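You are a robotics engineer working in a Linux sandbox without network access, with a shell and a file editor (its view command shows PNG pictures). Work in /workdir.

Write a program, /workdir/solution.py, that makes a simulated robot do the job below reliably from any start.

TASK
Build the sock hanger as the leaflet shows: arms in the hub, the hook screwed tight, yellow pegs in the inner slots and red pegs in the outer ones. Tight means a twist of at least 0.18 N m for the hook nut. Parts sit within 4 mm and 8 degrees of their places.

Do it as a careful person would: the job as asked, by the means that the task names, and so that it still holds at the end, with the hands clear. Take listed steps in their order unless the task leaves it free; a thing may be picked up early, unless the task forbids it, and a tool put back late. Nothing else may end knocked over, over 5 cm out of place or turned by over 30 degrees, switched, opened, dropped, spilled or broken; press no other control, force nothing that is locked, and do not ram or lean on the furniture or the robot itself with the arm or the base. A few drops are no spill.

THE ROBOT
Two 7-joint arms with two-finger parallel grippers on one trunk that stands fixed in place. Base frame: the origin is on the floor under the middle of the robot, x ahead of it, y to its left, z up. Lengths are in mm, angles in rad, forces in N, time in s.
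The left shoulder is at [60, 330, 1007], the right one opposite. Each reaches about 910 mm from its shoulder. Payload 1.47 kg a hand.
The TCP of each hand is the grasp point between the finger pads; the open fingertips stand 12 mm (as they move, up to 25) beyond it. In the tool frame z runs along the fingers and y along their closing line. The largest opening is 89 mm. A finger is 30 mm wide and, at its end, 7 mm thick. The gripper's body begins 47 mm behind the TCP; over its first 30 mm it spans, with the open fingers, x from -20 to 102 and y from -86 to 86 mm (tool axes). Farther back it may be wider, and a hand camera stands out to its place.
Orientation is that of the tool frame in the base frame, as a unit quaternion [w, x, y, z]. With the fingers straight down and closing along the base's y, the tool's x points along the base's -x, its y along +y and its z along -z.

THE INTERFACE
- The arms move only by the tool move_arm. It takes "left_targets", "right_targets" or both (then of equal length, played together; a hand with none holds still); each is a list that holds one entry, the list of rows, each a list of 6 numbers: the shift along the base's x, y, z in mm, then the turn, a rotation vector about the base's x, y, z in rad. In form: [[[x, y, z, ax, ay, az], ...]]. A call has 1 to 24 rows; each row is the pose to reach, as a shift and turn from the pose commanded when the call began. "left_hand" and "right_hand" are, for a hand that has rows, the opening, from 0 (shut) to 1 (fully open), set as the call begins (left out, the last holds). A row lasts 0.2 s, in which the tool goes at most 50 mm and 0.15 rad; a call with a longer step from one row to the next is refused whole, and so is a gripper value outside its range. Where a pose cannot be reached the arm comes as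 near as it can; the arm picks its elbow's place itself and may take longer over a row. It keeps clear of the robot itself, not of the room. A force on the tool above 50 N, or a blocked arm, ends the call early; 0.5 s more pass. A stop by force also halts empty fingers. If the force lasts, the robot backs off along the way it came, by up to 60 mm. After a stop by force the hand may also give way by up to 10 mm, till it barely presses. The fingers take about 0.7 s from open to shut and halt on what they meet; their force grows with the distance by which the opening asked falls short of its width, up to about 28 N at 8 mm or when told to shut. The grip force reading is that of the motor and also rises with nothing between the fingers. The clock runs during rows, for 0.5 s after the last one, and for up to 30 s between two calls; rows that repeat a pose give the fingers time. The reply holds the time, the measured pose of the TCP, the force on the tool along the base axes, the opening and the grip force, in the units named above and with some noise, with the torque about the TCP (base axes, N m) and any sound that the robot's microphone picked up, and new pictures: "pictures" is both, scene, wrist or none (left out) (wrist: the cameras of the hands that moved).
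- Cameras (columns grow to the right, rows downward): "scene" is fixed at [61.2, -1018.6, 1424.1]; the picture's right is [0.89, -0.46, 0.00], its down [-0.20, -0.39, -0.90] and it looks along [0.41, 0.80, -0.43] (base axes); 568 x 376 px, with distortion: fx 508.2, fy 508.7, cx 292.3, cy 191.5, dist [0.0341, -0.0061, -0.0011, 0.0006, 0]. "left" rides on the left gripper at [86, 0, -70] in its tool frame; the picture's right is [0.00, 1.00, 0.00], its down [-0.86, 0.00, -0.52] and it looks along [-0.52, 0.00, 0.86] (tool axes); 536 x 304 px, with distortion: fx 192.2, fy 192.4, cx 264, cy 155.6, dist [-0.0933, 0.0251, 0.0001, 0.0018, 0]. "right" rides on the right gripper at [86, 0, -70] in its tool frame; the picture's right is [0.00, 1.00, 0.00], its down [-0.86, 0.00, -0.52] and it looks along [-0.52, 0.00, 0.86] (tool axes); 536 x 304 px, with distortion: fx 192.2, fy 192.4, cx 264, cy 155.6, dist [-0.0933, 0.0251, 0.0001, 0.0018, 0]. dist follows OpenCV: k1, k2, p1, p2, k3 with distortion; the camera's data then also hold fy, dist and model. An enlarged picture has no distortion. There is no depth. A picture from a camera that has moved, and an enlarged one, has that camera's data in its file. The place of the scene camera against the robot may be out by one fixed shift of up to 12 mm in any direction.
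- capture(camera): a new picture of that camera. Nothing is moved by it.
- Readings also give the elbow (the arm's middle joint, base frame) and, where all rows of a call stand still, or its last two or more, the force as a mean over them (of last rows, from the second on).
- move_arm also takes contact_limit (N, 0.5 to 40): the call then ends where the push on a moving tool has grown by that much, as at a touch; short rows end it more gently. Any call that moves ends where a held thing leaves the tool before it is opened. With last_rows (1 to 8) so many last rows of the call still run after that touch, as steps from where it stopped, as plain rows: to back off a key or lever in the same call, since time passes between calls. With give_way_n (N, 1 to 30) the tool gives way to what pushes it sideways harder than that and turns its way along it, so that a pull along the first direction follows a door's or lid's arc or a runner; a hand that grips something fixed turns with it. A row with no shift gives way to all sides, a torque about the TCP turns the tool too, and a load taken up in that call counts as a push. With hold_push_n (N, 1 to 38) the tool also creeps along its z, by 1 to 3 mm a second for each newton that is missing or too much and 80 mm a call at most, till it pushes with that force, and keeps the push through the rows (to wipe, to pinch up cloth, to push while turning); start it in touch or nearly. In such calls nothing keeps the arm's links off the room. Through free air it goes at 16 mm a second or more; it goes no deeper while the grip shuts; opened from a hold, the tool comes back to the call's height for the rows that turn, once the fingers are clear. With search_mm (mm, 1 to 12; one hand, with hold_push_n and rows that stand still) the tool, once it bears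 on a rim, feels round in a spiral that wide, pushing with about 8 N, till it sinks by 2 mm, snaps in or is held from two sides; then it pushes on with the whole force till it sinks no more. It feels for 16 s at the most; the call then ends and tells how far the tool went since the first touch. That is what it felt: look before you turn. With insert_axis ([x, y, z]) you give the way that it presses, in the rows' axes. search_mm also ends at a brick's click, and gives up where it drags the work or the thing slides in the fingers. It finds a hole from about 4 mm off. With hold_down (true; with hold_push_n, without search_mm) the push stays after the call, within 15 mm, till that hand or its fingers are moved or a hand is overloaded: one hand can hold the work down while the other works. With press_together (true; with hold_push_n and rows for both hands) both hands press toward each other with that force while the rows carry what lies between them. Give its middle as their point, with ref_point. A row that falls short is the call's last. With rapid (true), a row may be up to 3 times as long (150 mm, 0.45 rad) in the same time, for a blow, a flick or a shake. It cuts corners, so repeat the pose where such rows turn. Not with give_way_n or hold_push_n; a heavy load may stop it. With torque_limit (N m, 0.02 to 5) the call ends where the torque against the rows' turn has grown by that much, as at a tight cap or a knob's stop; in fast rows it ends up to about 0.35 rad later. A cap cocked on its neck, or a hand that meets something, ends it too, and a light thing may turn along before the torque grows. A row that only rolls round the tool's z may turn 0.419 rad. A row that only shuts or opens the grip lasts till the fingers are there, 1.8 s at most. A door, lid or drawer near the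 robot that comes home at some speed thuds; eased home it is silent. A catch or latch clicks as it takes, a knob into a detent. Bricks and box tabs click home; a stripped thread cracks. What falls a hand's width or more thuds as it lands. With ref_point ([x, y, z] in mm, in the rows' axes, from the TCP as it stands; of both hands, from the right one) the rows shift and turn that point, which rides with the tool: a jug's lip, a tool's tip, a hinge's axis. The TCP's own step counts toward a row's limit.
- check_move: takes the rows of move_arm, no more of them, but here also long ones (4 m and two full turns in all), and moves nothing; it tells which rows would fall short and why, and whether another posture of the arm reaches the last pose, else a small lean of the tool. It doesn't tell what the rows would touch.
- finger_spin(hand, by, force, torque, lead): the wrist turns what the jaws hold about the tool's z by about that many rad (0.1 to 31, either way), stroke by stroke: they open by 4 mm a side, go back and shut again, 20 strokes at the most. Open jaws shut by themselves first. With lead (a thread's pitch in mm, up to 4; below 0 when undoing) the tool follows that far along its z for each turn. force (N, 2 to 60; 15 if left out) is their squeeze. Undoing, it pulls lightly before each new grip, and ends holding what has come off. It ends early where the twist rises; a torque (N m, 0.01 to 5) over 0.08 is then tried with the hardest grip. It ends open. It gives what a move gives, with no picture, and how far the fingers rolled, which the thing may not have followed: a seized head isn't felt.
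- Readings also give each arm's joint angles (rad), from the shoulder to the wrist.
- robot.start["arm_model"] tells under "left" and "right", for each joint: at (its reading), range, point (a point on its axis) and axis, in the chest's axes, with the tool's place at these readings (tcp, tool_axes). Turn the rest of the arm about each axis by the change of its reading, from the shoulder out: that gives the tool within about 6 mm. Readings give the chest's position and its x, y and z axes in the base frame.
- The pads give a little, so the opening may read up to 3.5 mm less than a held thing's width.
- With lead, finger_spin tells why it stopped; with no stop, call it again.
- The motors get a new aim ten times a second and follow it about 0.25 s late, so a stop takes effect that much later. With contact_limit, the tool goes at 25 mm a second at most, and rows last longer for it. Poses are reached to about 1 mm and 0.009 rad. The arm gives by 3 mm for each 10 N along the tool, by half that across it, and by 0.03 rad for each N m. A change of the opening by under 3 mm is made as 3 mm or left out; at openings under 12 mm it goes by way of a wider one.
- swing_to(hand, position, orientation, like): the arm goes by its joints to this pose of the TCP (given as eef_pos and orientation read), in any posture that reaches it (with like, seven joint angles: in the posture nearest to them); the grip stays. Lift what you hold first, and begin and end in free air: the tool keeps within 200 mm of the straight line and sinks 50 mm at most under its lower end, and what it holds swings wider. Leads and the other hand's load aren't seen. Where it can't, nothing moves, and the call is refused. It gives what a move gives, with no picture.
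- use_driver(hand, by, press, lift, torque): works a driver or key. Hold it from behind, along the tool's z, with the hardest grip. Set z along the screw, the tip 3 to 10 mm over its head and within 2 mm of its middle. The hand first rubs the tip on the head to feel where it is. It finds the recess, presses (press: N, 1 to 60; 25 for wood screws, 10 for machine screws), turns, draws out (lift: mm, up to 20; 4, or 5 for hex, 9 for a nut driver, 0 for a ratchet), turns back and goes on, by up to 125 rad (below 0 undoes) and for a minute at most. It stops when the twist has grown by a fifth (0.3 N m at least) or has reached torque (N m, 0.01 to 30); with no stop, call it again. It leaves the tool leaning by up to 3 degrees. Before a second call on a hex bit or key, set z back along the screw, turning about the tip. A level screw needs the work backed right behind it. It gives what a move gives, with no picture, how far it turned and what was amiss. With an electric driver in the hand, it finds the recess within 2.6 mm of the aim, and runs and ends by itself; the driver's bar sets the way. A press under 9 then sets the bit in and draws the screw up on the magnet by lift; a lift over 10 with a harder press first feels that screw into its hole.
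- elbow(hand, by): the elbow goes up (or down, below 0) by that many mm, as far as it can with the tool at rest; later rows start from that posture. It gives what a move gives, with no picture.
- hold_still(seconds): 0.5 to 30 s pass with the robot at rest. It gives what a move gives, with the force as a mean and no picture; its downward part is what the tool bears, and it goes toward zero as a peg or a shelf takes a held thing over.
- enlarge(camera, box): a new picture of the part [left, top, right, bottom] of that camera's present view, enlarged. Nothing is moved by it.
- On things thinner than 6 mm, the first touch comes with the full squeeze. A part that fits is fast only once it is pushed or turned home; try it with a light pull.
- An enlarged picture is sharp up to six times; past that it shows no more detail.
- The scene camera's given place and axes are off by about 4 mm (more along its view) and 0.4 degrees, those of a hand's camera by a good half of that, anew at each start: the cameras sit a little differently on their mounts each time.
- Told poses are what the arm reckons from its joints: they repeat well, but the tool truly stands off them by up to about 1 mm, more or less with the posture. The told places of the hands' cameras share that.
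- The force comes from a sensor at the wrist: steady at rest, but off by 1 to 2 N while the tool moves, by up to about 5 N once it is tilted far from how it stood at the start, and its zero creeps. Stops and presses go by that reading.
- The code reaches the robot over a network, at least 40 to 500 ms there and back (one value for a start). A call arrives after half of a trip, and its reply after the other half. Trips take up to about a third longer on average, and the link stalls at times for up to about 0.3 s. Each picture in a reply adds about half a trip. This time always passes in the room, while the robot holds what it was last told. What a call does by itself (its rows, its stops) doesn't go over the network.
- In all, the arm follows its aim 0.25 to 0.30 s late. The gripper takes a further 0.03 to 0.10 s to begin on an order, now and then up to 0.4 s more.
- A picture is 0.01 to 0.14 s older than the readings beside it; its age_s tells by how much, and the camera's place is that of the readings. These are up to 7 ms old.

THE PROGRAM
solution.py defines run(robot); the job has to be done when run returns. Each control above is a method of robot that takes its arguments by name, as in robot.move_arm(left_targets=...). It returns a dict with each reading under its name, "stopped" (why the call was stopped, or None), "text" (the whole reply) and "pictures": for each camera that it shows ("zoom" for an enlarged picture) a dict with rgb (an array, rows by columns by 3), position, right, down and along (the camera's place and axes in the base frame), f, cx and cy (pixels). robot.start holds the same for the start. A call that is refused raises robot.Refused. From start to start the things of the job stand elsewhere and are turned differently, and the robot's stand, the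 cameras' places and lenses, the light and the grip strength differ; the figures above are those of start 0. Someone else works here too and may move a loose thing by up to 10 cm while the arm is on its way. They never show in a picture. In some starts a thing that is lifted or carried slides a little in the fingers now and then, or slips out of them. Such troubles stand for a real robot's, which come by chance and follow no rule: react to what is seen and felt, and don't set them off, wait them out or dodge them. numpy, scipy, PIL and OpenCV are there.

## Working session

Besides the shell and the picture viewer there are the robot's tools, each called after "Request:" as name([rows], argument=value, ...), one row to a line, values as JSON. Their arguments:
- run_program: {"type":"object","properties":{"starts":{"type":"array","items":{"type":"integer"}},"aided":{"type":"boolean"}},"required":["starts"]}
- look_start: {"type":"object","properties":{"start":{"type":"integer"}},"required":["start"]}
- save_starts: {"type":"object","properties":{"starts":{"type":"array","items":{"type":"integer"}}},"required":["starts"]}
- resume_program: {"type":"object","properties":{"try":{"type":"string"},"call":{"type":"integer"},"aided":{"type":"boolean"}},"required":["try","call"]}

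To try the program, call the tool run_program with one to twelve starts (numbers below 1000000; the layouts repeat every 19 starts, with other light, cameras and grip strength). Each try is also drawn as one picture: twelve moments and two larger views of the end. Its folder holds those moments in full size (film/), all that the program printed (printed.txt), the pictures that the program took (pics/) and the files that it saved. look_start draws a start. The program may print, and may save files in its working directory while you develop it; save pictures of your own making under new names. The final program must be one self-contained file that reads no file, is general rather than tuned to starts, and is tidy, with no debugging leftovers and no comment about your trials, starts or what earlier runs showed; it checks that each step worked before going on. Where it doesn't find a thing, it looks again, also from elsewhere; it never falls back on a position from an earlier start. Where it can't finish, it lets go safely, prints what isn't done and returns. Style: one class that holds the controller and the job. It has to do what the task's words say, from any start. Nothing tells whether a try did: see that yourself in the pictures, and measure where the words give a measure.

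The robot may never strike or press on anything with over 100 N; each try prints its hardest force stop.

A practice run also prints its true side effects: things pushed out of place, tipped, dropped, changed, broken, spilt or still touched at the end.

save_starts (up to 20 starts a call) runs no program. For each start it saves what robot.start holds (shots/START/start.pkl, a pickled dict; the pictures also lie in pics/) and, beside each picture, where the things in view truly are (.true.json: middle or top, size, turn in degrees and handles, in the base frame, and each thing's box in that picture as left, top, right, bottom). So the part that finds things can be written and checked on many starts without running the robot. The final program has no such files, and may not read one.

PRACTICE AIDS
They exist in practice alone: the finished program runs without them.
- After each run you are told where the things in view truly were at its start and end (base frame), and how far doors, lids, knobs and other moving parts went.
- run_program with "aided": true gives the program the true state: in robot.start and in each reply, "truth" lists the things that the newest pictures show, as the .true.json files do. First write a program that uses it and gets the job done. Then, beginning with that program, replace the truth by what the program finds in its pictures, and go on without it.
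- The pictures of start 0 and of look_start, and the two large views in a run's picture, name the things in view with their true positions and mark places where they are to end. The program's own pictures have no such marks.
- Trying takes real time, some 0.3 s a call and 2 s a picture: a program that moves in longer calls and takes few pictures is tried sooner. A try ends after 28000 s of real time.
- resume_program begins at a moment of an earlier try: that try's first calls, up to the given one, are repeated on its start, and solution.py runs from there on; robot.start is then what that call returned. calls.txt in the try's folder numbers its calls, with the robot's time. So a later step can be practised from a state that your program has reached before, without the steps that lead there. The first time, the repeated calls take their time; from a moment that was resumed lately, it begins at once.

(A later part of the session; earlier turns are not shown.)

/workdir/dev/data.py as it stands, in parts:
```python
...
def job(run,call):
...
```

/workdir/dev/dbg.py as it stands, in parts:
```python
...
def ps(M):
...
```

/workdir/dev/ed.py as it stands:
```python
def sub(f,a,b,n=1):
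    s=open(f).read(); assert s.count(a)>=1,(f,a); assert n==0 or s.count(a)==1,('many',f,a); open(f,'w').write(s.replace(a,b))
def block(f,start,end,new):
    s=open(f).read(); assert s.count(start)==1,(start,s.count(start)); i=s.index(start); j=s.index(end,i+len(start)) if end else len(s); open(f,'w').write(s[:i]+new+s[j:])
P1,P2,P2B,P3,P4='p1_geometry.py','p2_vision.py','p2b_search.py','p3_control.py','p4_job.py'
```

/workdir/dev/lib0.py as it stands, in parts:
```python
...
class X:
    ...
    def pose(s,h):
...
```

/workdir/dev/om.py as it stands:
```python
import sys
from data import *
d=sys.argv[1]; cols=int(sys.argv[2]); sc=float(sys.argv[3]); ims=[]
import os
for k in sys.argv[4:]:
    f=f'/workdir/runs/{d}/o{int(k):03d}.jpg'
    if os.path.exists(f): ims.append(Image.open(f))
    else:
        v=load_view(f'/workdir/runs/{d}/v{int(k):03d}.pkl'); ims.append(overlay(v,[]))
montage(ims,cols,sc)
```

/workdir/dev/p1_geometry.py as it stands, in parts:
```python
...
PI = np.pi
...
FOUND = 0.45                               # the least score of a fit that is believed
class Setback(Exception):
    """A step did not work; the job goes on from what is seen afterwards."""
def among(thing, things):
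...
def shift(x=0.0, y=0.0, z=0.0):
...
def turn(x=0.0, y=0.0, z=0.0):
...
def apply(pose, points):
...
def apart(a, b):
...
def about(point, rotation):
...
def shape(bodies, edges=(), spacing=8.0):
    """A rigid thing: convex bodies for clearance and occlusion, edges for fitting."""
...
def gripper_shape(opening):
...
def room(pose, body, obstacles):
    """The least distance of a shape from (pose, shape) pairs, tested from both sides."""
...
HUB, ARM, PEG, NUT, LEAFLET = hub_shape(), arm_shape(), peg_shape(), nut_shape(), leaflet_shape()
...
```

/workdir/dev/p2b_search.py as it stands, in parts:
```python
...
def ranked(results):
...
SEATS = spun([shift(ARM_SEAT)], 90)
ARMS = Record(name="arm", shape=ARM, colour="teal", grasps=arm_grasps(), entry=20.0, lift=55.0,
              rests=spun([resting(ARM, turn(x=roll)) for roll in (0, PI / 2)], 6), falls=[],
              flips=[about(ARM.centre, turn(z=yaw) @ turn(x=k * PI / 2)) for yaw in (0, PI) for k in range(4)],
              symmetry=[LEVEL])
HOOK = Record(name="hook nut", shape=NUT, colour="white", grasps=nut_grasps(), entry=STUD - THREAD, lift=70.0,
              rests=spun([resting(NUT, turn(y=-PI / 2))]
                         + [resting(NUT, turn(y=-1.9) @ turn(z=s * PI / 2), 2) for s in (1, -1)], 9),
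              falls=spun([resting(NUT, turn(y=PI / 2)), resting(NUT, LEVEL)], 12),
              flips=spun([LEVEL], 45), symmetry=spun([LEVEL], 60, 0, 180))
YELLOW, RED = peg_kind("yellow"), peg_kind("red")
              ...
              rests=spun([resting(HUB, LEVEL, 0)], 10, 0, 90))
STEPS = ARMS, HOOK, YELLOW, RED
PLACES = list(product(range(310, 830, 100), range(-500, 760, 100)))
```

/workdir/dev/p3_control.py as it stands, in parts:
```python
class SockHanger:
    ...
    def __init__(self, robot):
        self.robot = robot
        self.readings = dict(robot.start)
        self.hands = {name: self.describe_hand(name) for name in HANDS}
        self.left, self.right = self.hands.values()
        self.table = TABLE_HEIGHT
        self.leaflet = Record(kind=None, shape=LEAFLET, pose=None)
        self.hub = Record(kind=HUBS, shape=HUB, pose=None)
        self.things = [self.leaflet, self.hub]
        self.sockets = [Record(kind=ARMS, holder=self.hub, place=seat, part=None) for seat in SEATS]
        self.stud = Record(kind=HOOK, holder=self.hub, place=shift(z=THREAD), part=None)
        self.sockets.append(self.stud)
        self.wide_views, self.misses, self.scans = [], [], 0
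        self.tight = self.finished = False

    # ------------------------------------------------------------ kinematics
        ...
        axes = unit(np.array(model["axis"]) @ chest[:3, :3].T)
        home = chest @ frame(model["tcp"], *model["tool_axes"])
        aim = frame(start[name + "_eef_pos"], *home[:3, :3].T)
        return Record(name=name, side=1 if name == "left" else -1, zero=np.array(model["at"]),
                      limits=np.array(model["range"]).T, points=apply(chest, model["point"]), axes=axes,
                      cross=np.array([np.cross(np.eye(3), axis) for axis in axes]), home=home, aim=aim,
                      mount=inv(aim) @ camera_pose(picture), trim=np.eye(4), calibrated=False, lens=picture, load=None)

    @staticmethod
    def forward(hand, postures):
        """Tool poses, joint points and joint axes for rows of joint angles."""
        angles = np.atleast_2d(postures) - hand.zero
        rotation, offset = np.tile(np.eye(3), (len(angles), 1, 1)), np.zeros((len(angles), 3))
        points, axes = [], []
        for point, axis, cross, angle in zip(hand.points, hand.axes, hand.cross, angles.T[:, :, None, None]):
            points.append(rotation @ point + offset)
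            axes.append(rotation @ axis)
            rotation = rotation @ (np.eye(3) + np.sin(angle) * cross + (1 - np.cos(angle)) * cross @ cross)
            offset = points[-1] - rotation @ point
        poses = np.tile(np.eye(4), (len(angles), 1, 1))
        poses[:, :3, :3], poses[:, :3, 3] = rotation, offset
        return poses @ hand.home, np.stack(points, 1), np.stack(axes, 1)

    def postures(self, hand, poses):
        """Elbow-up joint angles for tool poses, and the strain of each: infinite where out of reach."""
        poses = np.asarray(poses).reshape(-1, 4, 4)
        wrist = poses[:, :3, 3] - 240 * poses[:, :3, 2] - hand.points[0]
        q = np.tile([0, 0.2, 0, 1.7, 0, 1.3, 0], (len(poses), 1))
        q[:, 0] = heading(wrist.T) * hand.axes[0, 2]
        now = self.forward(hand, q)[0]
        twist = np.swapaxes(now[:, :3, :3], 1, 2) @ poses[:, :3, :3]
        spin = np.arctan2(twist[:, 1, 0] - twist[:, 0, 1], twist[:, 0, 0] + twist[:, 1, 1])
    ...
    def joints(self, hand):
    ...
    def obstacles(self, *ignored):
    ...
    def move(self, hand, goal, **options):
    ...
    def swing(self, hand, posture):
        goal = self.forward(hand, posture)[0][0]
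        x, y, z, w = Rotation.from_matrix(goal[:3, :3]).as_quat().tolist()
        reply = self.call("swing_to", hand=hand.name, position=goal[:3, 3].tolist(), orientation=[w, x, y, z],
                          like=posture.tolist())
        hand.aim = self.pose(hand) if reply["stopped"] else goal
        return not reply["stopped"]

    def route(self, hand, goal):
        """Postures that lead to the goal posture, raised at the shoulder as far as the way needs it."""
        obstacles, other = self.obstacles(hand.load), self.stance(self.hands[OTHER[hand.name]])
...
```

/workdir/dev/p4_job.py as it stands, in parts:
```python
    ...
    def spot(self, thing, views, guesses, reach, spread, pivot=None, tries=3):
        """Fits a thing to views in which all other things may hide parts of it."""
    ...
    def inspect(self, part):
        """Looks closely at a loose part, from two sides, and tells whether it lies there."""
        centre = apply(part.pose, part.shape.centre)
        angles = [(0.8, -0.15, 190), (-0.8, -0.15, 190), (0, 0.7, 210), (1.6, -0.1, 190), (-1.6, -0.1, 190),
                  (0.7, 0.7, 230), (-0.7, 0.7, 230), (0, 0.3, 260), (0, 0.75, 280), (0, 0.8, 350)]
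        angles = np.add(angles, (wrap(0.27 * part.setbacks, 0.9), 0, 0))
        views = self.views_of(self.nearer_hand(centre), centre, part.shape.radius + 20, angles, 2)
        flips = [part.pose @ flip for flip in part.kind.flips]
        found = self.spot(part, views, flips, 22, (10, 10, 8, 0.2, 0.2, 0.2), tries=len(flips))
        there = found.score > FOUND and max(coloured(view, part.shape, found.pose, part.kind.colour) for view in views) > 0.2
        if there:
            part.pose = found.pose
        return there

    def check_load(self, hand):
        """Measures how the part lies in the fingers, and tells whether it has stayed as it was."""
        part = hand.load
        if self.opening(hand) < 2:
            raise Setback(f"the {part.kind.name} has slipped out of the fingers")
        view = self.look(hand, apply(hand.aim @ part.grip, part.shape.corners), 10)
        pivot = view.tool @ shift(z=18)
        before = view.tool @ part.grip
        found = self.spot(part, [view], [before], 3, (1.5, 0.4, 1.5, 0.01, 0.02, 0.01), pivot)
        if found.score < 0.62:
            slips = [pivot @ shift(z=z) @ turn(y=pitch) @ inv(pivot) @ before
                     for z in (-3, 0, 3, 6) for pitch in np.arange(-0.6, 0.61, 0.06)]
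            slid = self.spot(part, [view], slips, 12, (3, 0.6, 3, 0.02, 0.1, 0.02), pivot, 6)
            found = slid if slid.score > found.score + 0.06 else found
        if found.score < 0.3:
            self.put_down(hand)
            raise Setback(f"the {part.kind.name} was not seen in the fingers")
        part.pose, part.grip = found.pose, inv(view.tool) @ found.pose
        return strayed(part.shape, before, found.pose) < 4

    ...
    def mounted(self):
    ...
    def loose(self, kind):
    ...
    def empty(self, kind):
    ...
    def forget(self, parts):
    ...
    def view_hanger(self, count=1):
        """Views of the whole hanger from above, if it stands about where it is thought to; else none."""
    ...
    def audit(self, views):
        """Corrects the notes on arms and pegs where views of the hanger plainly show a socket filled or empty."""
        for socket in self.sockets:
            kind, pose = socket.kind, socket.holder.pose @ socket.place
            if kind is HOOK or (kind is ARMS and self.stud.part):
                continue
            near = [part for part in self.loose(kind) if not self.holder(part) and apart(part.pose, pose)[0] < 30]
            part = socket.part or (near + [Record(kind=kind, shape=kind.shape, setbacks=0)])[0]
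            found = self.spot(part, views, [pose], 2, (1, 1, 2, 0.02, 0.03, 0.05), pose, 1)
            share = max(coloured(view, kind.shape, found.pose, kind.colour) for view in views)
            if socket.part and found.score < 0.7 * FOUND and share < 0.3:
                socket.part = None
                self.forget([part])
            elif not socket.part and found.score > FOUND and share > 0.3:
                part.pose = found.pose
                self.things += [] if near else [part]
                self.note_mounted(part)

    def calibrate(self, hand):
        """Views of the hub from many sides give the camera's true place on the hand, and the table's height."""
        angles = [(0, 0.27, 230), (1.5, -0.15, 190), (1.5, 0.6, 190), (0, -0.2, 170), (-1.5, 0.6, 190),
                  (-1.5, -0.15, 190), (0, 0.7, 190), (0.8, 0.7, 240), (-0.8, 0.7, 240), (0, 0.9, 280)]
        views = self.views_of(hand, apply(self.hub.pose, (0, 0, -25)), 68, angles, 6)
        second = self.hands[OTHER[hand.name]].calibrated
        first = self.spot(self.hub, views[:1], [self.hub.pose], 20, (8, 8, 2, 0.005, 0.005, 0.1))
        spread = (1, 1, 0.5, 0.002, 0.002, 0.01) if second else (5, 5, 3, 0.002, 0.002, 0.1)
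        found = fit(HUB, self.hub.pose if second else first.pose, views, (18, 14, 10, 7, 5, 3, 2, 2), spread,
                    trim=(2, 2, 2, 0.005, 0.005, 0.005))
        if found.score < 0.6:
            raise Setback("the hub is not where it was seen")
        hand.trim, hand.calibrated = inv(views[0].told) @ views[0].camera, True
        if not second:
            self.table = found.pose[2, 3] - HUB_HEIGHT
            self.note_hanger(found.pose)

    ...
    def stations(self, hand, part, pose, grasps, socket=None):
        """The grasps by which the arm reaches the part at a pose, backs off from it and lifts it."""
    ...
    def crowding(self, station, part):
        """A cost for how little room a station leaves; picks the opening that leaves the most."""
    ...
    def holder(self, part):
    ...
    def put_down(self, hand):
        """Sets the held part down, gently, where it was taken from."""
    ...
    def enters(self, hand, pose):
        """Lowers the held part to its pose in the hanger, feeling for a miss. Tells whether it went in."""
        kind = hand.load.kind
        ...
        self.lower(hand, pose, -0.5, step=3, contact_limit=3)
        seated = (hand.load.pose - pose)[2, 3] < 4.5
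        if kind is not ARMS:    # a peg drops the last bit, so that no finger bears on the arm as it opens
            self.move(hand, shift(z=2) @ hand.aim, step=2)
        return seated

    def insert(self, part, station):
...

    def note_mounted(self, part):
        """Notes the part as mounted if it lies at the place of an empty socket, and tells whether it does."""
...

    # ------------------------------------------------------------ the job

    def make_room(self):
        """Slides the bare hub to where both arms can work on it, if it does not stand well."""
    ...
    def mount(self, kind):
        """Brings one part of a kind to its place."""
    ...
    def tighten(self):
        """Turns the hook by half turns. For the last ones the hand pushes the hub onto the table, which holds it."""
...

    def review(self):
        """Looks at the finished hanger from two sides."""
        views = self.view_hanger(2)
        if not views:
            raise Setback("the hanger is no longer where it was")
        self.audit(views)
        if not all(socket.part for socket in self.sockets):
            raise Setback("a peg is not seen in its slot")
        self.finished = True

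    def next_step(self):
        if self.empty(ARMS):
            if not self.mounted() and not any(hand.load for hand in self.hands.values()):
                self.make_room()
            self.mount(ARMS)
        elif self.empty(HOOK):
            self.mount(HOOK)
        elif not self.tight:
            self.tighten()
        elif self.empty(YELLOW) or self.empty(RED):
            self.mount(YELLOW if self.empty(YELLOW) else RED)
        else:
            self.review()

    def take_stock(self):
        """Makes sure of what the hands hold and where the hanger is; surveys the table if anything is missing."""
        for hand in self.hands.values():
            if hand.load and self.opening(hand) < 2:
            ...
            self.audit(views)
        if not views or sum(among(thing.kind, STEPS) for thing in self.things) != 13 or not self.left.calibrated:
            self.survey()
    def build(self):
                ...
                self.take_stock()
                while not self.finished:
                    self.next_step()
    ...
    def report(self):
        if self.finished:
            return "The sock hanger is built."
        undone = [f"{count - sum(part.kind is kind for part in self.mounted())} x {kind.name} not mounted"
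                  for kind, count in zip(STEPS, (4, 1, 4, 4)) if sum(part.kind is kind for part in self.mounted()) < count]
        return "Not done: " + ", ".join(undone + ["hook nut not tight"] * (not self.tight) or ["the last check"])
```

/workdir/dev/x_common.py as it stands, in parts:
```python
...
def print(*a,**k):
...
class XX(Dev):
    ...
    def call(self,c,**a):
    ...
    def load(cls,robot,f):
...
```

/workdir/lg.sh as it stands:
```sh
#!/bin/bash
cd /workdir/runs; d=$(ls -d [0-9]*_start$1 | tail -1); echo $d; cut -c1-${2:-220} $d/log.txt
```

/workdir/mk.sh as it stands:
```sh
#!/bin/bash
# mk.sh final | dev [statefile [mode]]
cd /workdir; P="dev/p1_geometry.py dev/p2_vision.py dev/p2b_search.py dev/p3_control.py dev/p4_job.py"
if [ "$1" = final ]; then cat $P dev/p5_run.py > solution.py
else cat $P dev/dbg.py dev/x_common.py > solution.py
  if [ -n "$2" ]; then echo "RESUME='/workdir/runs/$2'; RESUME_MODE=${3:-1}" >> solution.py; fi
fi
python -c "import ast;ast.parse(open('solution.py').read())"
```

```bash
cd /workdir/dev; python om.py 019_start25 3 0.5 128 129 132 134 135 136; ../lg.sh 25 200 | sed -n '/call 495/,/MOUNTED/p' | cut -c1-120| grep -v sight; for s in 21 22 24 25 26; do ../lg.sh $s | grep 'enters True' | awk '{printf "%s ",$4}'; echo; done
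```

```text
  plan yellow peg [('left', [4.0, -0.0, 20.0], [-0.3, 0.0, -0.9], 0.0, 0.0), ('left', [4.0, -0.0, 20.0], [-0.3, 0.0, -0.
    loc check_load yellow v[127] s=0.59 n=36 d=[0.2 0.7 0.5] [-0.4  0.1  0.1]
    loc check_load yellow v[127] s=0.63 n=36 d=[0.2 0.7 0.6] [-0.4  0.1  0.3]
    loc check_load yellow v[128] s=0.63 n=34 d=[-0.1 -0.5  1.7] [ 0.2 -0.1  0.1]
    stop 505 stopped in row 18 (left hand): the force on the tool changed by as much as was asked; the commanded 
  enters False dz 8.8 [ 0.5 -0.2  0.4]
    loc check_load yellow v[130] s=0.58 n=42 d=[ 0.6  1.9 -1.4] [-1.3  0.6  0.1]
    loc check_load yellow v[130] s=0.59 n=44 d=[ 1.3  4.2 -0.6] [ 1.4 -0.3  0.3]
    stop 513 stopped in row 18 (left hand): the force on the tool changed by as much as was asked; the commanded 
  enters False dz 7.7 [ 0.2 -0.4  0.7]
    loc check_load yellow v[132] s=0.66 n=34 d=[-0.5 -1.8 -1.2] [ 1.1 -0.4  0. ]
    stop 521 stopped in row 19 (left hand): the force on the tool changed by as much as was asked; the commanded 
  enters True dz 5.7 [ 0.2 -0.4  0.5]
    loc confirm yellow v[136] s=0.97 n=29 d=[ 0.3 -0.4  1.5] [ 0.3 -0.5 -0.1]
  MOUNTED yellow peg [-0.25 -0.42  1.49] [-0.07 -0.4  -0.39]
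0.2 0.1 0.3 0.1 0.7 2.7 4.4 4.6 4.1 3.4 4.1 1.3 4.7 
0.1 0.4 0.0 0.4 -0.7 1.9 1.1 4.2 3.8 1.3 1.3 4.1 1.6 
-0.6 0.8 -0.3 0.6 1.3 1.8 1.6 3.7 3.2 4.3 1.5 1.9 1.6 
0.2 0.9 -0.2 0.4 0.5 4.5 4.4 5.7 3.3 4.0 1.8 1.8 2.8 
0.7 0.7 0.8 0.2 0.8 4.9 4.1 4.1 4.4 1.6 4.1 1.8 3.4 
```

View /tmp/m.png

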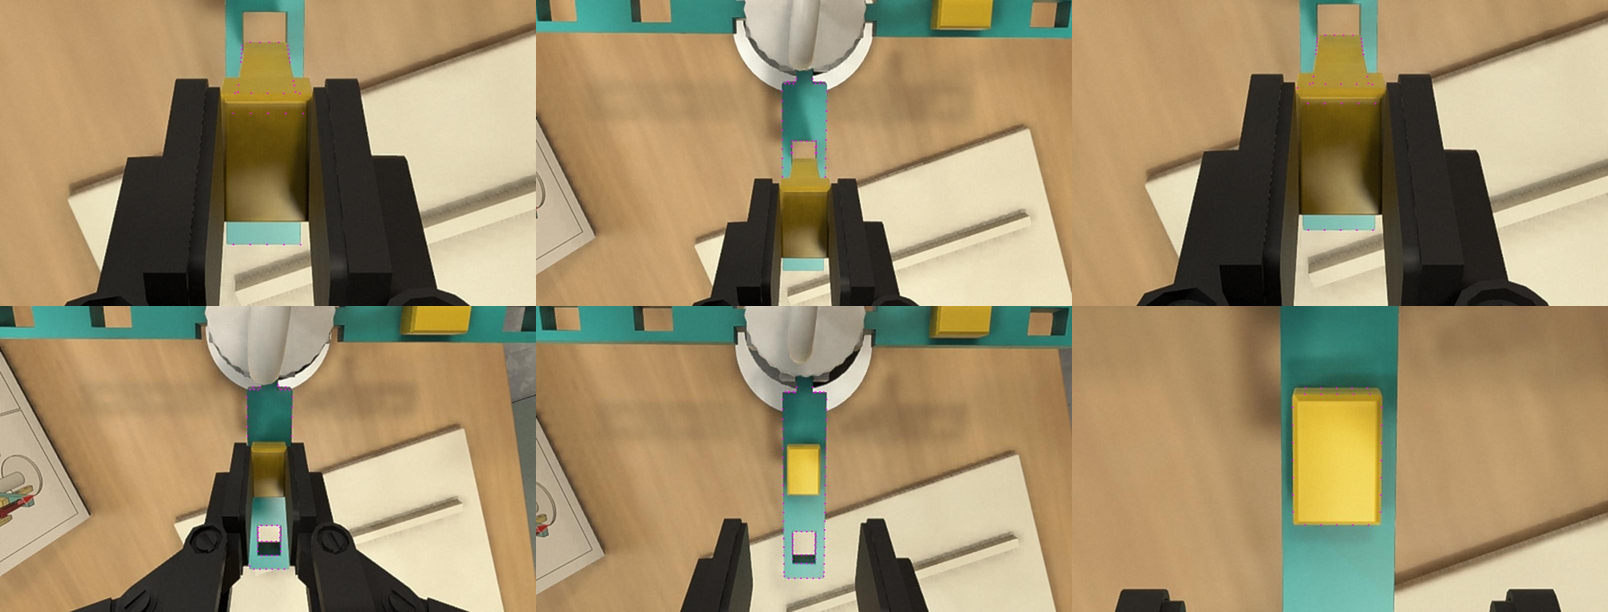

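```bash
cd /workdir/dev; python - <<'E'
from ed import *
sub(P2B,'''              flips=[about(ARM.centre, turn(z=yaw) @ turn(x=k * PI / 2)) for yaw in (0, PI) for k in range(4)],''',
'''              flips=[about((60.7, 0, -5.9), turn(z=yaw) @ turn(x=k * PI / 2)) for yaw in (0, PI) for k in (0, 2, 1, 3)],''')
block(P4,'''        flips = [part.pose @ flip for flip in part.kind.flips]''','''        there = found.score''','''        wobbles = [about(part.shape.centre, turn(0, *tilt)) for tilt in product((0, -0.1, 0.1), repeat=2)]
        guesses = [part.pose @ flip @ wobble for wobble in wobbles for flip in part.kind.flips]
        found = self.spot(part, views, guesses, 22, (10, 10, 8, 0.2, 0.2, 0.2), tries=8)
        for _ in range(2):
            guesses = [found.pose @ flip for flip in part.kind.flips]
            found = ranked([found, self.spot(part, views, guesses, 4, (6, 6, 6, 0.15, 0.15, 0.15), tries=8)])[0]
''')
sub(P4,'''        if found.score < 0.3:
            self.put_down(hand)''','''        if part.kind is ARMS:    # from some sides an arm looks much the same upside down
            flipped = self.spot(part, [view], [found.pose @ ARMS.flips[1]], 3, (1.5, 0.6, 1.5, 0.02, 0.03, 0.02), pivot)
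            found = flipped if flipped.score > found.score + 0.05 else found
        if found.score < 0.3:
            self.put_down(hand)''')
sub(P3,'''        reply = self.call("swing_to", hand=hand.name, position=goal[:3, 3].tolist(), orientation=[w, x, y, z],
                          like=posture.tolist())
''','''        try:
            reply = self.call("swing_to", hand=hand.name, position=goal[:3, 3].tolist(), orientation=[w, x, y, z],
                              like=posture.tolist())
        except self.robot.Refused:
            path = self.forward(hand, np.linspace(self.joints(hand), posture, 9)[1:])[0]
            return all(self.move(hand, pose, rest=0) for pose in path)
''')
sub(P4,'''        seated = (hand.load.pose - pose)[2, 3] < 4.5
        if kind is not ARMS:    # a peg drops the last bit, so that no finger bears on the arm as it opens
            self.move(hand, shift(z=2) @ hand.aim, step=2)
        return seated
''','''        if kind is not ARMS:    # a peg drops the last bit, so that no finger bears on the arm as it opens
            self.move(hand, shift(z=2) @ hand.aim, step=2)
        return (hand.load.pose - pose)[2, 3] < 0.2 * kind.entry
''')
block(P4,'''            if socket.part and found.score < 0.7''','''    def calibrate(''','''            if found.score > FOUND and share > 0.3:
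                if socket.part is None or not self.sits(found.pose, socket):
                    self.things += [] if among(part, self.things) else [part]
                    part.pose, socket.part = found.pose, part if self.sits(found.pose, socket) else None
            elif socket.part and found.score < 0.7 * FOUND and share < 0.3:
                socket.part = None
                self.forget([part])

''')
block(P4,'''    def note_mounted(''','''    # ------------------------------------------------------------ the job''','''    @staticmethod
    def sits(pose, socket):
        """Whether a part at a pose is in the socket."""
        local = inv(socket.holder.pose @ socket.place) @ pose
        square = socket.kind is HOOK or min(apart(twist, local)[1] for twist in socket.kind.symmetry) < 0.15
        return norm(local[:2, 3]) < 3.5 and abs(local[2, 3]) < 4.5 and local[2, 2] > 0.99 and square

    def note_mounted(self, part):
        """Notes the part as mounted if it lies at the place of an empty socket, and tells whether it does."""
        for socket in self.empty(part.kind):
            if self.sits(part.pose, socket):
                socket.part = part
                return True
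        return False

''')
block(P4,'''    def review(''','''    def take_stock(''','''    def review(self):
        """Looks at the hanger from two sides, to see that all that was mounted is still in its place."""
        views, count = self.view_hanger(2), len(self.mounted())
        if not views:
            raise Setback("the hanger is no longer where it was")
        self.audit(views)
        if len(self.mounted()) < count:
            raise Setback("a part is not seen in its place")
        self.reviewed = count

    def next_step(self):
        if self.empty(ARMS):
            if not self.mounted() and not any(hand.load for hand in self.hands.values()):
                self.make_room()
            self.mount(ARMS)
        elif self.reviewed < len(SEATS):
            self.review()
        elif self.empty(HOOK):
            self.mount(HOOK)
        elif not self.tight:
            self.tighten()
        elif self.empty(YELLOW) or self.empty(RED):
            self.mount(YELLOW if self.empty(YELLOW) else RED)
        else:
            self.review()

''')
sub(P4,'!= 13 or','!= PARTS or')
sub(P4,'while not self.finished:','while self.reviewed < PARTS:')
sub(P4,'        if self.finished:\n','        if self.reviewed == PARTS:\n')
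sub(P3,'''        self.wide_views, self.misses, self.scans = [], [], 0
        self.tight = self.finished = False
''','''        self.wide_views, self.misses = [], []
        self.scans, self.reviewed, self.tight = 0, 0, False
''')
sub(P2B,'STEPS = ARMS, HOOK, YELLOW, RED\n','STEPS, COUNTS = (ARMS, HOOK, YELLOW, RED), (4, 1, 4, 4)\nPARTS = sum(COUNTS)\n')
sub(P4,'zip(STEPS, (4, 1, 4, 4))','zip(STEPS, COUNTS)')
E
cd ..; cat > sm.sh <<'E'
#!/bin/bash
# summary of the newest runs of the given starts
for s in "$@"; do echo "== $(/workdir/lg.sh $s | head -1) L$((s%19))"; /workdir/lg.sh $s 130 | grep 'PRINT\|TWIST\|enters False\|SOUND\|better place \[\|Traceback' | sed 's/PRINT //' | uniq -w 16 -c | cut -c5- | head -${N:-10}; done
E
chmod +x sm.sh; ./mk.sh dev
```

```text
(no output)
```

Request:
run_program(starts=[27,28,29,30,31,32])

```text
start 27: the program ran to its end; ended at 1234 s after 778 calls; force stops 0; side effects: none; picture: runs/020_start27/film.png
truly, at the start (base frame, mm): sock hanger hub middle [629.0, 149.0, 798.0], turned -152.0 degrees; hanger arm middle [441.0, 321.0, 753.0], turned -30.0 degrees; hanger peg middle [433.0, -268.0, 784.0], turned -83.0 degrees; hanger peg middle [421.0, -165.0, 784.0], turned -83.0 degrees; hanger arm middle [464.0, 524.0, 754.0], turned 115.0 degrees; hanger peg middle [514.0, -311.0, 784.0], turned -83.0 degrees; hanger peg middle [439.0, -319.0, 784.0], turned -83.0 degrees; hanger arm middle [590.0, 518.0, 755.0], turned 38.0 degrees; hanger peg middle [502.0, -207.0, 784.0], turned -83.0 degrees; hanger peg middle [508.0, -259.0, 784.0], turned -83.0 degrees; hanger arm middle [660.0, 336.0, 750.0], turned 135.0 degrees; hanger peg middle [427.0, -216.0, 784.0], turned -83.0 degrees; hanger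 peg middle [495.0, -156.0, 784.0], turned -83.0 degrees; hook nut middle [552.0, -66.0, 756.0], turned 110.0 degrees; hanger peg board middle [520.0, -231.0, 758.0], turned -83.0 degrees; sock hanger leaflet middle [845.0, 113.0, 873.0], turned -91.0 degrees
truly, at the end (base frame, mm): sock hanger hub middle [540.0, 74.0, 798.0], turned -152.0 degrees; hanger arm middle [505.0, 139.0, 833.0], turned 118.0 degrees; hanger peg middle [433.0, -268.0, 784.0], turned -83.0 degrees; hanger peg middle [421.0, -165.0, 784.0], turned -83.0 degrees; hanger arm middle [574.0, 10.0, 833.0], turned -62.0 degrees; hanger peg middle [514.0, -311.0, 784.0], turned -83.0 degrees; hanger peg middle [439.0, -319.0, 784.0], turned -83.0 degrees; hanger arm middle [475.0, 40.0, 833.0], turned -152.0 degrees; hanger peg middle [502.0, -207.0, 784.0], turned -83.0 degrees; hanger peg middle [508.0, -259.0, 784.0], turned -83.0 degrees; hanger arm middle [604.0, 108.0, 833.0], turned 28.0 degrees; hanger peg middle [427.0, -216.0, 784.0], turned -83.0 degrees; hanger peg middle [495.0, -156.0, 784.0], turned -83.0 degrees; hook nut middle [552.0, -66.0, 756.0], turned 110.0 degrees; hanger arm board middle [518.0, 448.0, 748.0], turned -83.0 degrees
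Not done: 1 x hook nut not mounted, 4 x yellow peg not mounted, 4 x red peg not mounted, hook nut not tight

start 28: the program ran to its end; ended at 1090 s after 654 calls; force stops 0; side effects: none; picture: runs/020_start28/film.png
truly, at the start (base frame, mm): sock hanger hub middle [706.0, 0.0, 798.0], turned -79.0 degrees; hanger arm middle [732.0, 493.0, 755.0], turned -81.0 degrees; hanger peg middle [518.0, -281.0, 784.0], turned -93.0 degrees; hanger peg middle [524.0, -177.0, 784.0], turned -93.0 degrees; hanger arm middle [575.0, 410.0, 758.0], turned -89.0 degrees; hanger peg middle [590.0, -337.0, 784.0], turned -93.0 degrees; hanger peg middle [515.0, -333.0, 784.0], turned -93.0 degrees; hanger arm middle [734.0, 264.0, 747.0], turned 16.0 degrees; hanger peg middle [596.0, -233.0, 784.0], turned -93.0 degrees; hanger peg middle [593.0, -285.0, 784.0], turned -93.0 degrees; hanger arm middle [679.0, 383.0, 755.0], turned -15.0 degrees; hanger peg middle [521.0, -229.0, 784.0], turned -93.0 degrees; hanger peg middle [599.0, -181.0, 784.0], turned -93.0 degrees; hook nut middle [664.0, -166.0, 773.0], turned -116.0 degrees; hanger peg board middle [609.0, -259.0, 758.0], turned -93.0 degrees
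truly, at the end (base frame, mm): sock hanger hub middle [527.0, 17.0, 798.0], turned -80.0 degrees; hanger arm middle [541.0, -55.0, 835.0], turned -79.0 degrees; hanger peg middle [457.0, 4.0, 821.0], turned -170.0 degrees; hanger peg middle [641.0, 37.0, 821.0], turned 10.0 degrees; hanger arm middle [515.0, 89.0, 835.0], turned 100.0 degrees; hanger peg middle [515.0, 88.0, 821.0], turned 100.0 degrees; hanger peg middle [413.0, -3.0, 821.0], turned -171.0 degrees; hanger arm middle [599.0, 30.0, 835.0], turned 10.0 degrees; hanger peg middle [541.0, -54.0, 821.0], turned -79.0 degrees; hanger peg middle [508.0, 131.0, 821.0], turned 101.0 degrees; hanger arm middle [455.0, 5.0, 835.0], turned -170.0 degrees; hanger peg middle [597.0, 29.0, 821.0], turned 10.0 degrees; hanger peg middle [549.0, -97.0, 821.0], turned -78.0 degrees; hook nut middle [527.0, 17.0, 887.0], turned 5.0 degrees
The sock hanger is built.

start 29: the program ran to its end; ended at 1154 s after 724 calls; force stops 0; side effects: none; picture: runs/020_start29/film.png
truly, at the start (base frame, mm): sock hanger hub middle [645.0, 235.0, 798.0], turned -169.0 degrees; hanger arm middle [416.0, 449.0, 755.0], turned 62.0 degrees; hanger peg middle [440.0, -122.0, 784.0], turned -89.0 degrees; hanger peg middle [438.0, -18.0, 784.0], turned -89.0 degrees; hanger arm middle [591.0, 447.0, 755.0], turned -18.0 degrees; hanger peg middle [516.0, -173.0, 784.0], turned -89.0 degrees; hanger peg middle [441.0, -174.0, 784.0], turned -89.0 degrees; hanger arm middle [604.0, 362.0, 755.0], turned -9.0 degrees; hanger peg middle [514.0, -69.0, 784.0], turned -89.0 degrees; hanger peg middle [515.0, -121.0, 784.0], turned -89.0 degrees; hanger arm middle [606.0, 541.0, 755.0], turned -137.0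 degrees; hanger peg middle [439.0, -70.0, 784.0], turned -89.0 degrees; hanger peg middle [513.0, -17.0, 784.0], turned -89.0 degrees; hook nut middle [619.0, -224.0, 768.0], turned -30.0 degrees; hanger peg board middle [529.0, -95.0, 758.0], turned -89.0 degrees; yellow plug middle [724.0, -167.0, 754.0], turned -90.0 degrees
truly, at the end (base frame, mm): sock hanger hub middle [578.0, 220.0, 798.0], turned -179.0 degrees; hanger arm middle [580.0, 147.0, 835.0], turned -88.0 degrees; hanger peg middle [580.0, 149.0, 821.0], turned -89.0 degrees; hanger peg middle [461.0, 217.0, 821.0], turned 1.0 degrees; hanger arm middle [504.0, 218.0, 835.0], turned -179.0 degrees; hanger peg middle [649.0, 222.0, 821.0], turned -179.0 degrees; hanger peg middle [576.0, 336.0, 821.0], turned 91.0 degrees; hanger arm middle [576.0, 293.0, 835.0], turned 91.0 degrees; hanger peg middle [576.0, 291.0, 821.0], turned 91.0 degrees; hanger peg middle [582.0, 105.0, 821.0], turned -88.0 degrees; hanger arm middle [651.0, 222.0, 835.0], turned 1.0 degrees; hanger peg middle [505.0, 219.0, 821.0], turned -179.0 degrees; hanger peg middle [694.0, 223.0, 821.0], turned 1.0 degrees; hook nut middle [578.0, 220.0, 887.0], turned -3.0 degrees; hanger arm board middle [530.0, 475.0, 748.0], turned -90.0 degrees
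The sock hanger is built.

start 30: the program ran to its end; ended at 1397 s after 803 calls; force stops 0; side effects: none; picture: runs/020_start30/film.png
truly, at the start (base frame, mm): sock hanger hub middle [550.0, 109.0, 798.0], turned 149.0 degrees; hanger arm middle [350.0, 507.0, 753.0], turned 179.0 degrees; hanger peg middle [364.0, -177.0, 784.0], turned -90.0 degrees; hanger peg middle [365.0, -73.0, 784.0], turned -90.0 degrees; hanger arm middle [430.0, 367.0, 756.0], turned -99.0 degrees; hanger peg middle [439.0, -229.0, 784.0], turned -90.0 degrees; hanger peg middle [364.0, -229.0, 784.0], turned -90.0 degrees; hanger arm middle [490.0, 543.0, 755.0], turned -10.0 degrees; hanger peg middle [440.0, -125.0, 784.0], turned -90.0 degrees; hanger peg middle [439.0, -177.0, 784.0], turned -90.0 degrees; hanger arm middle [529.0, 376.0, 756.0], turned -169.0 degrees; hanger peg middle [365.0, -125.0, 784.0], turned -90.0 degrees; hanger peg middle [440.0, -73.0, 784.0], turned -90.0 degrees; hook nut middle [539.0, -94.0, 773.0], turned -76.0 degrees; hanger peg board middle [454.0, -152.0, 758.0], turned -90.0 degrees; red plug middle [674.0, -293.0, 754.0], turned -90.0 degrees
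truly, at the end (base frame, mm): sock hanger hub middle [552.0, 108.0, 798.0], turned 148.0 degrees; hanger arm middle [614.0, 69.0, 835.0], turned -32.0 degrees; hanger peg middle [590.0, 169.0, 821.0], turned 59.0 degrees; hanger peg middle [613.0, 206.0, 821.0], turned 58.0 degrees; hanger arm middle [490.0, 147.0, 835.0], turned 148.0 degrees; hanger peg middle [491.0, 146.0, 821.0], turned 148.0 degrees; hanger peg middle [454.0, 169.0, 821.0], turned 148.0 degrees; hanger arm middle [513.0, 47.0, 835.0], turned -122.0 degrees; hanger peg middle [612.0, 70.0, 821.0], turned -32.0 degrees; hanger peg middle [649.0, 46.0, 821.0], turned -32.0 degrees; hanger arm middle [591.0, 170.0, 835.0], turned 58.0 degrees; hanger peg middle [514.0, 48.0, 821.0], turned -122.0 degrees; hanger peg middle [490.0, 11.0, 821.0], turned -122.0 degrees; hook nut middle [552.0, 108.0, 887.0], turned 53.0 degrees; hanger arm board middle [461.0, 447.0, 748.0], turned -89.0 degrees
The sock hanger is built.

start 31: the program ran to its end; ended at 1200 s after 668 calls; force stops 0; side effects: none; picture: runs/020_start31/film.png
truly, at the start (base frame, mm): sock hanger hub middle [473.0, 255.0, 798.0], turned -44.0 degrees; hanger arm middle [347.0, 570.0, 758.0], turned -81.0 degrees; hanger peg middle [383.0, -167.0, 784.0], turned -83.0 degrees; hanger peg middle [370.0, -64.0, 784.0], turned -83.0 degrees; hanger arm middle [440.0, 610.0, 755.0], turned 98.0 degrees; hanger peg middle [464.0, -209.0, 784.0], turned -83.0 degrees; hanger peg middle [390.0, -218.0, 784.0], turned -83.0 degrees; hanger arm middle [615.0, 395.0, 747.0], turned 47.0 degrees; hanger peg middle [451.0, -105.0, 784.0], turned -83.0 degrees; hanger peg middle [458.0, -157.0, 784.0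], turned -83.0 degrees; hanger arm middle [530.0, 615.0, 755.0], turned -55.0 degrees; hanger peg middle [377.0, -115.0, 784.0], turned -83.0 degrees; hanger peg middle [444.0, -54.0, 784.0], turned -83.0 degrees; hook nut middle [583.0, -115.0, 773.0], turned 15.0 degrees; hanger peg board middle [469.0, -129.0, 758.0], turned -83.0 degrees; yellow plug middle [674.0, -159.0, 754.0], turned -90.0 degrees
truly, at the end (base frame, mm): sock hanger hub middle [474.0, 260.0, 798.0], turned -44.0 degrees; hanger arm middle [422.0, 311.0, 835.0], turned 136.0 degrees; hanger peg middle [424.0, 310.0, 821.0], turned 136.0 degrees; hanger peg middle [393.0, 178.0, 821.0], turned -135.0 degrees; hanger arm middle [423.0, 208.0, 835.0], turned -135.0 degrees; hanger peg middle [524.0, 311.0, 821.0], turned -134.0 degrees; hanger peg middle [555.0, 343.0, 821.0], turned 46.0 degrees; hanger arm middle [525.0, 312.0, 835.0], turned 46.0 degrees; hanger peg middle [424.0, 210.0, 821.0], turned -135.0 degrees; hanger peg middle [392.0, 341.0, 821.0], turned 135.0 degrees; hanger arm middle [527.0, 209.0, 835.0], turned -44.0 degrees; hanger peg middle [526.0, 210.0, 821.0], turned -44.0 degrees; hanger peg middle [557.0, 180.0, 821.0], turned -45.0 degrees; hook nut middle [474.0, 260.0, 887.0], turned 41.0 degrees; hanger arm board middle [467.0, 573.0, 748.0], turned -87.0 degrees
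The sock hanger is built.

start 32: the program ran to its end; ended at 1240 s after 674 calls; force stops 0; side effects: none; picture: runs/020_start32/film.png
truly, at the start (base frame, mm): sock hanger hub middle [468.0, 208.0, 798.0], turned -133.0 degrees; hanger arm middle [322.0, 522.0, 757.0], turned 113.0 degrees; hanger peg middle [331.0, -94.0, 784.0], turned -95.0 degrees; hanger peg middle [340.0, 10.0, 784.0], turned -95.0 degrees; hanger arm middle [397.0, 647.0, 755.0], turned 76.0 degrees; hanger peg middle [401.0, -152.0, 784.0], turned -95.0 degrees; hanger peg middle [326.0, -146.0, 784.0], turned -95.0 degrees; hanger arm middle [448.0, 519.0, 758.0], turned -88.0 degrees; hanger peg middle [410.0, -49.0, 784.0], turned -95.0 degrees; hanger peg middle [405.0, -100.0, 784.0], turned -95.0 degrees; hanger arm middle [509.0, 556.0, 755.0], turned 112.0 degrees; hanger peg middle [335.0, -42.0, 784.0], turned -95.0 degrees; hanger peg middle [414.0, 3.0, 784.0], turned -95.0 degrees; hook nut middle [556.0, 10.0, 773.0], turned 72.0 degrees; hanger peg board middle [423.0, -76.0, 758.0], turned -95.0 degrees; sock hanger leaflet middle [742.0, 206.0, 873.0], turned -90.0 degrees
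truly, at the end (base frame, mm): sock hanger hub middle [465.0, 207.0, 798.0], turned -136.0 degrees; hanger arm middle [415.0, 260.0, 835.0], turned 134.0 degrees; hanger peg middle [414.0, 158.0, 821.0], turned -136.0 degrees; hanger peg middle [382.0, 127.0, 821.0], turned -136.0 degrees; hanger arm middle [516.0, 155.0, 835.0], turned -46.0 degrees; hanger peg middle [516.0, 257.0, 821.0], turned 44.0 degrees; hanger peg middle [548.0, 288.0, 821.0], turned 44.0 degrees; hanger arm middle [518.0, 258.0, 835.0], turned 44.0 degrees; hanger peg middle [416.0, 259.0, 821.0], turned 132.0 degrees; hanger peg middle [546.0, 125.0, 821.0], turned -46.0 degrees; hanger arm middle [413.0, 157.0, 835.0], turned -136.0 degrees; hanger peg middle [515.0, 156.0, 821.0], turned -46.0 degrees; hanger peg middle [386.0, 291.0, 821.0], turned 134.0 degrees; hook nut middle [465.0, 207.0, 887.0], turned 40.0 degrees; hanger arm board middle [426.0, 570.0, 748.0], turned -90.0 degrees
The sock hanger is built.
```

```bash
cd /workdir; ./sm.sh 27 28 29 30 31 32; ls runs/020_start27 | grep -v '^[ovs]'; ./lg.sh 27 220 | sed -n '/mounted 4/,$p' | grep -v 'audit\|view_hanger' | head -24
```

```text
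== 020_start27 L8
  1 better place [539.4   74.79] [4.74]
  1 Setback 1: there is no way to bring the hook nut to its place
  1 Setback 2: there is no way to bring the hook nut to its place
  1 Setback 3: there is no way to bring the hook nut to its place
  1 Setback 4: there is no way to bring the hook nut to its place
  1 Setback 5: there is no way to bring the hook nut to its place
  1 Setback 6: there is no way to bring the hook nut to its place
  1 Setback 7: there is no way to bring the hook nut to its place
  1 Setback 8: there is no way to bring the hook nut to its place
  1 Setback 9: there is no way to bring the hook nut to its place
== 020_start28 L9
  1 better place [525.78  15.43] [36.77]
  1   TWIST 0.27 6
  1 The sock hanger is built.
== 020_start29 L10
  1 better place [585.45 220.37] [5.98]
  1   TWIST 0.31 10
  1 Setback 1: a part is not seen in its place
  1 Setback 2: a part is not seen in its place
  1 The sock hanger is built.
== 020_start30 L11
  1 Setback 1: the hook nut is no longer where it was
  1 Setback 2: the hook nut has to be looked for
  1   TWIST 0.34 7
  1 Setback 3: the red peg has to be looked for
  1 The sock hanger is built.
== 020_start31 L12
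  1   TWIST 0.32 7
  1 The sock hanger is built.
== 020_start32 L13
  1   TWIST 0.28 5
  1 The sock hanger is built.
calls.txt
film
film.png
log.txt
pics
printed.txt
STEP call 221 t 343.5 mounted 4 hub [539.66  74.79 844.51] [28.23  0.    0.  ]
STEP call 227 t 351.8 mounted 4 hub [539.54  75.26 844.51] [28.22  0.    0.  ]
    loc inspect white v[73, 74] s=0.82 n=220 d=[-0.9 -0.1 -2.7] [-1.5 -0.8  2.3]
    loc inspect white v[73, 74] s=0.82 n=220 d=[-0. -0. -0.] [ 0. -0.  0.]
    loc inspect white v[73, 74] s=0.82 n=220 d=[-0. -0. -0.] [ 0. -0.  0.]
  plan hook nut None 0.4s call 237
PRINT Setback 1: there is no way to bring the hook nut to its place
STOCK call 237
STEP call 246 t 381.4 mounted 4 hub [539.58  75.17 844.51] [28.23  0.    0.  ]
    loc inspect white v[77, 78] s=0.77 n=243 d=[-0.1  0.   0.1] [-0.  -0.1 -0. ]
    loc inspect white v[77, 78] s=0.77 n=243 d=[-0. -0. -0.] [-0.  0.  0.]
    loc inspect white v[77, 78] s=0.77 n=243 d=[-0. -0. -0.] [-0.  0.  0.]
  plan hook nut None 0.3s call 256
PRINT Setback 2: there is no way to bring the hook nut to its place
STOCK call 256
STEP call 265 t 412.1 mounted 4 hub [539.64  75.17 844.51] [28.22  0.    0.  ]
    loc inspect white v[81, 82] s=0.84 n=207 d=[ 0.3 -0.1  0. ] [ 0.2  0.1 -0.1]
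    loc inspect white v[81, 82] s=0.84 n=207 d=[ 0. -0.  0.] [ 0.  0. -0.]
    loc inspect white v[81, 82] s=0.84 n=207 d=[-0.  0. -0.] [-0. -0.  0.]
  plan hook nut None 0.4s call 275
PRINT Setback 3: there is no way to bring the hook nut to its place
STOCK call 275
STEP call 285 t 446.0 mounted 4 hub [539.57  75.15 844.51] [28.23  0.    0.  ]
    loc inspect white v[85, 86] s=0.83 n=217 d=[-0.2  0.2 -0.4] [-0.1  0.1  0. ]
```

```bash
cd /workdir/dev; python om.py 020_start27 2 0.7 73 74; cat > t_nut.py <<'E'
from data import *
j=job('020_start27',237); part=j.loose(HOOK)[0]; print(ps(part.pose)); print(part.pose.round(2))
for hand in j.hands.values():
    S=j.stations(hand,part,part.pose,HOOK.grasps)
    for s in S:
        c=j.crowding(s,part); g=gripper_shape(round(s.opening))
        print(hand.name,s.grasp.pose[:3,3].round(),s.grasp.pose[:3,2].round(1),round(s.cost,1),round(c,1),s.opening,'room',round(room(s.tool,g,j.obstacles(part)),1),'low',round(apply(s.tool,g.skin)[:,2].min()-j.table,1), 'partlow',round(apply(part.pose,NUT.corners)[:,2].min()-j.table,1))
E
python t_nut.py
```

```text
[590.4  -51.68 769.19] [ 110.32    1.68 -109.17]
[[ -0.35   0.32  -0.88 590.4 ]
 [  0.94   0.09  -0.34 -51.68]
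 [ -0.03  -0.94  -0.33 769.19]
 [  0.     0.     0.     1.  ]]
left [  0. -10.   2.] [0. 1. 0.] 0.2 inf 74 room -2.3 low 15.9 partlow -1.1
left [  0. -13.  -2.] [0.  0.9 0.3] 0.1 inf 58.5 room -14.1 low 18.8 partlow -1.1
left [  0. -13.   6.] [ 0.   0.9 -0.3] 0.8 inf 74 room 18.0 low 9.2 partlow -1.1
left [  0. -10.   2.] [0. 1. 0.] 0.2 inf 74 room -1.6 low 15.9 partlow -1.1
left [  0. -13.   6.] [ 0.   0.9 -0.3] 0.8 inf 74 room 13.6 low 16.6 partlow -1.1
left [  0. -13.  -2.] [0.  0.9 0.3] 0.1 inf 58.5 room -14.1 low 18.8 partlow -1.1
left [  6. -11.  -2.] [-0.5  0.8  0.3] 0.9 inf 74 room -28.0 low 2.6 partlow -1.1
left [ -6. -11.   6.] [ 0.5  0.8 -0.3] 1.6 inf 74 room -8.4 low -0.5 partlow -1.1
left [ -6. -11.   6.] [ 0.5  0.8 -0.3] 1.6 inf 74 room -5.1 low -0.5 partlow -1.1
right [  0. -10.   2.] [0. 1. 0.] 2.0 inf 74 room -2.3 low 15.9 partlow -1.1
right [  0. -10.   2.] [0. 1. 0.] 2.0 inf 74 room -1.6 low 15.9 partlow -1.1
right [  0. -13.  -2.] [0.  0.9 0.3] 0.1 inf 58.5 room -14.1 low 18.8 partlow -1.1
right [ 5. -9.  2.] [-0.5  0.9  0. ] 0.6 inf 74 room -12.6 low -3.2 partlow -1.1
right [  6. -11.  -2.] [-0.5  0.8  0.3] 0.5 inf 74 room -28.0 low 2.6 partlow -1.1
right [  6. -11.   6.] [-0.5  0.8 -0.3] 1.2 inf 74 room 1.2 low -2.5 partlow -1.1
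right [ 5. -9.  2.] [-0.5  0.9  0. ] 0.6 inf 74 room -12.6 low -3.2 partlow -1.1
right [  6. -11.   6.] [-0.5  0.8 -0.3] 1.2 inf 58.5 room 1.0 low -1.0 partlow -1.1
right [  6. -11.  -2.] [-0.5  0.8  0.3] 0.5 inf 74 room -28.0 low 2.6 partlow -1.1
right [-5. -9.  2.] [0.5 0.9 0. ] 0.5 inf 74 room -6.1 low -1.3 partlow -1.1
right [ -6. -11.  -2.] [0.5 0.8 0.3] 0.5 inf 74 room -6.5 low 4.8 partlow -1.1
right [ -6. -11.   6.] [ 0.5  0.8 -0.3] 1.8 inf 74 room -8.4 low -0.5 partlow -1.1
right [-5. -9.  2.] [0.5 0.9 0. ] 0.5 inf 58.5 room 7.2 low -0.9 partlow -1.1
right [ -6. -11.   6.] [ 0.5  0.8 -0.3] 1.8 inf 74 room -5.1 low -0.5 partlow -1.1
right [ -6. -11.  -2.] [0.5 0.8 0.3] 0.5 inf 74 room -6.5 low 4.8 partlow -1.1
```

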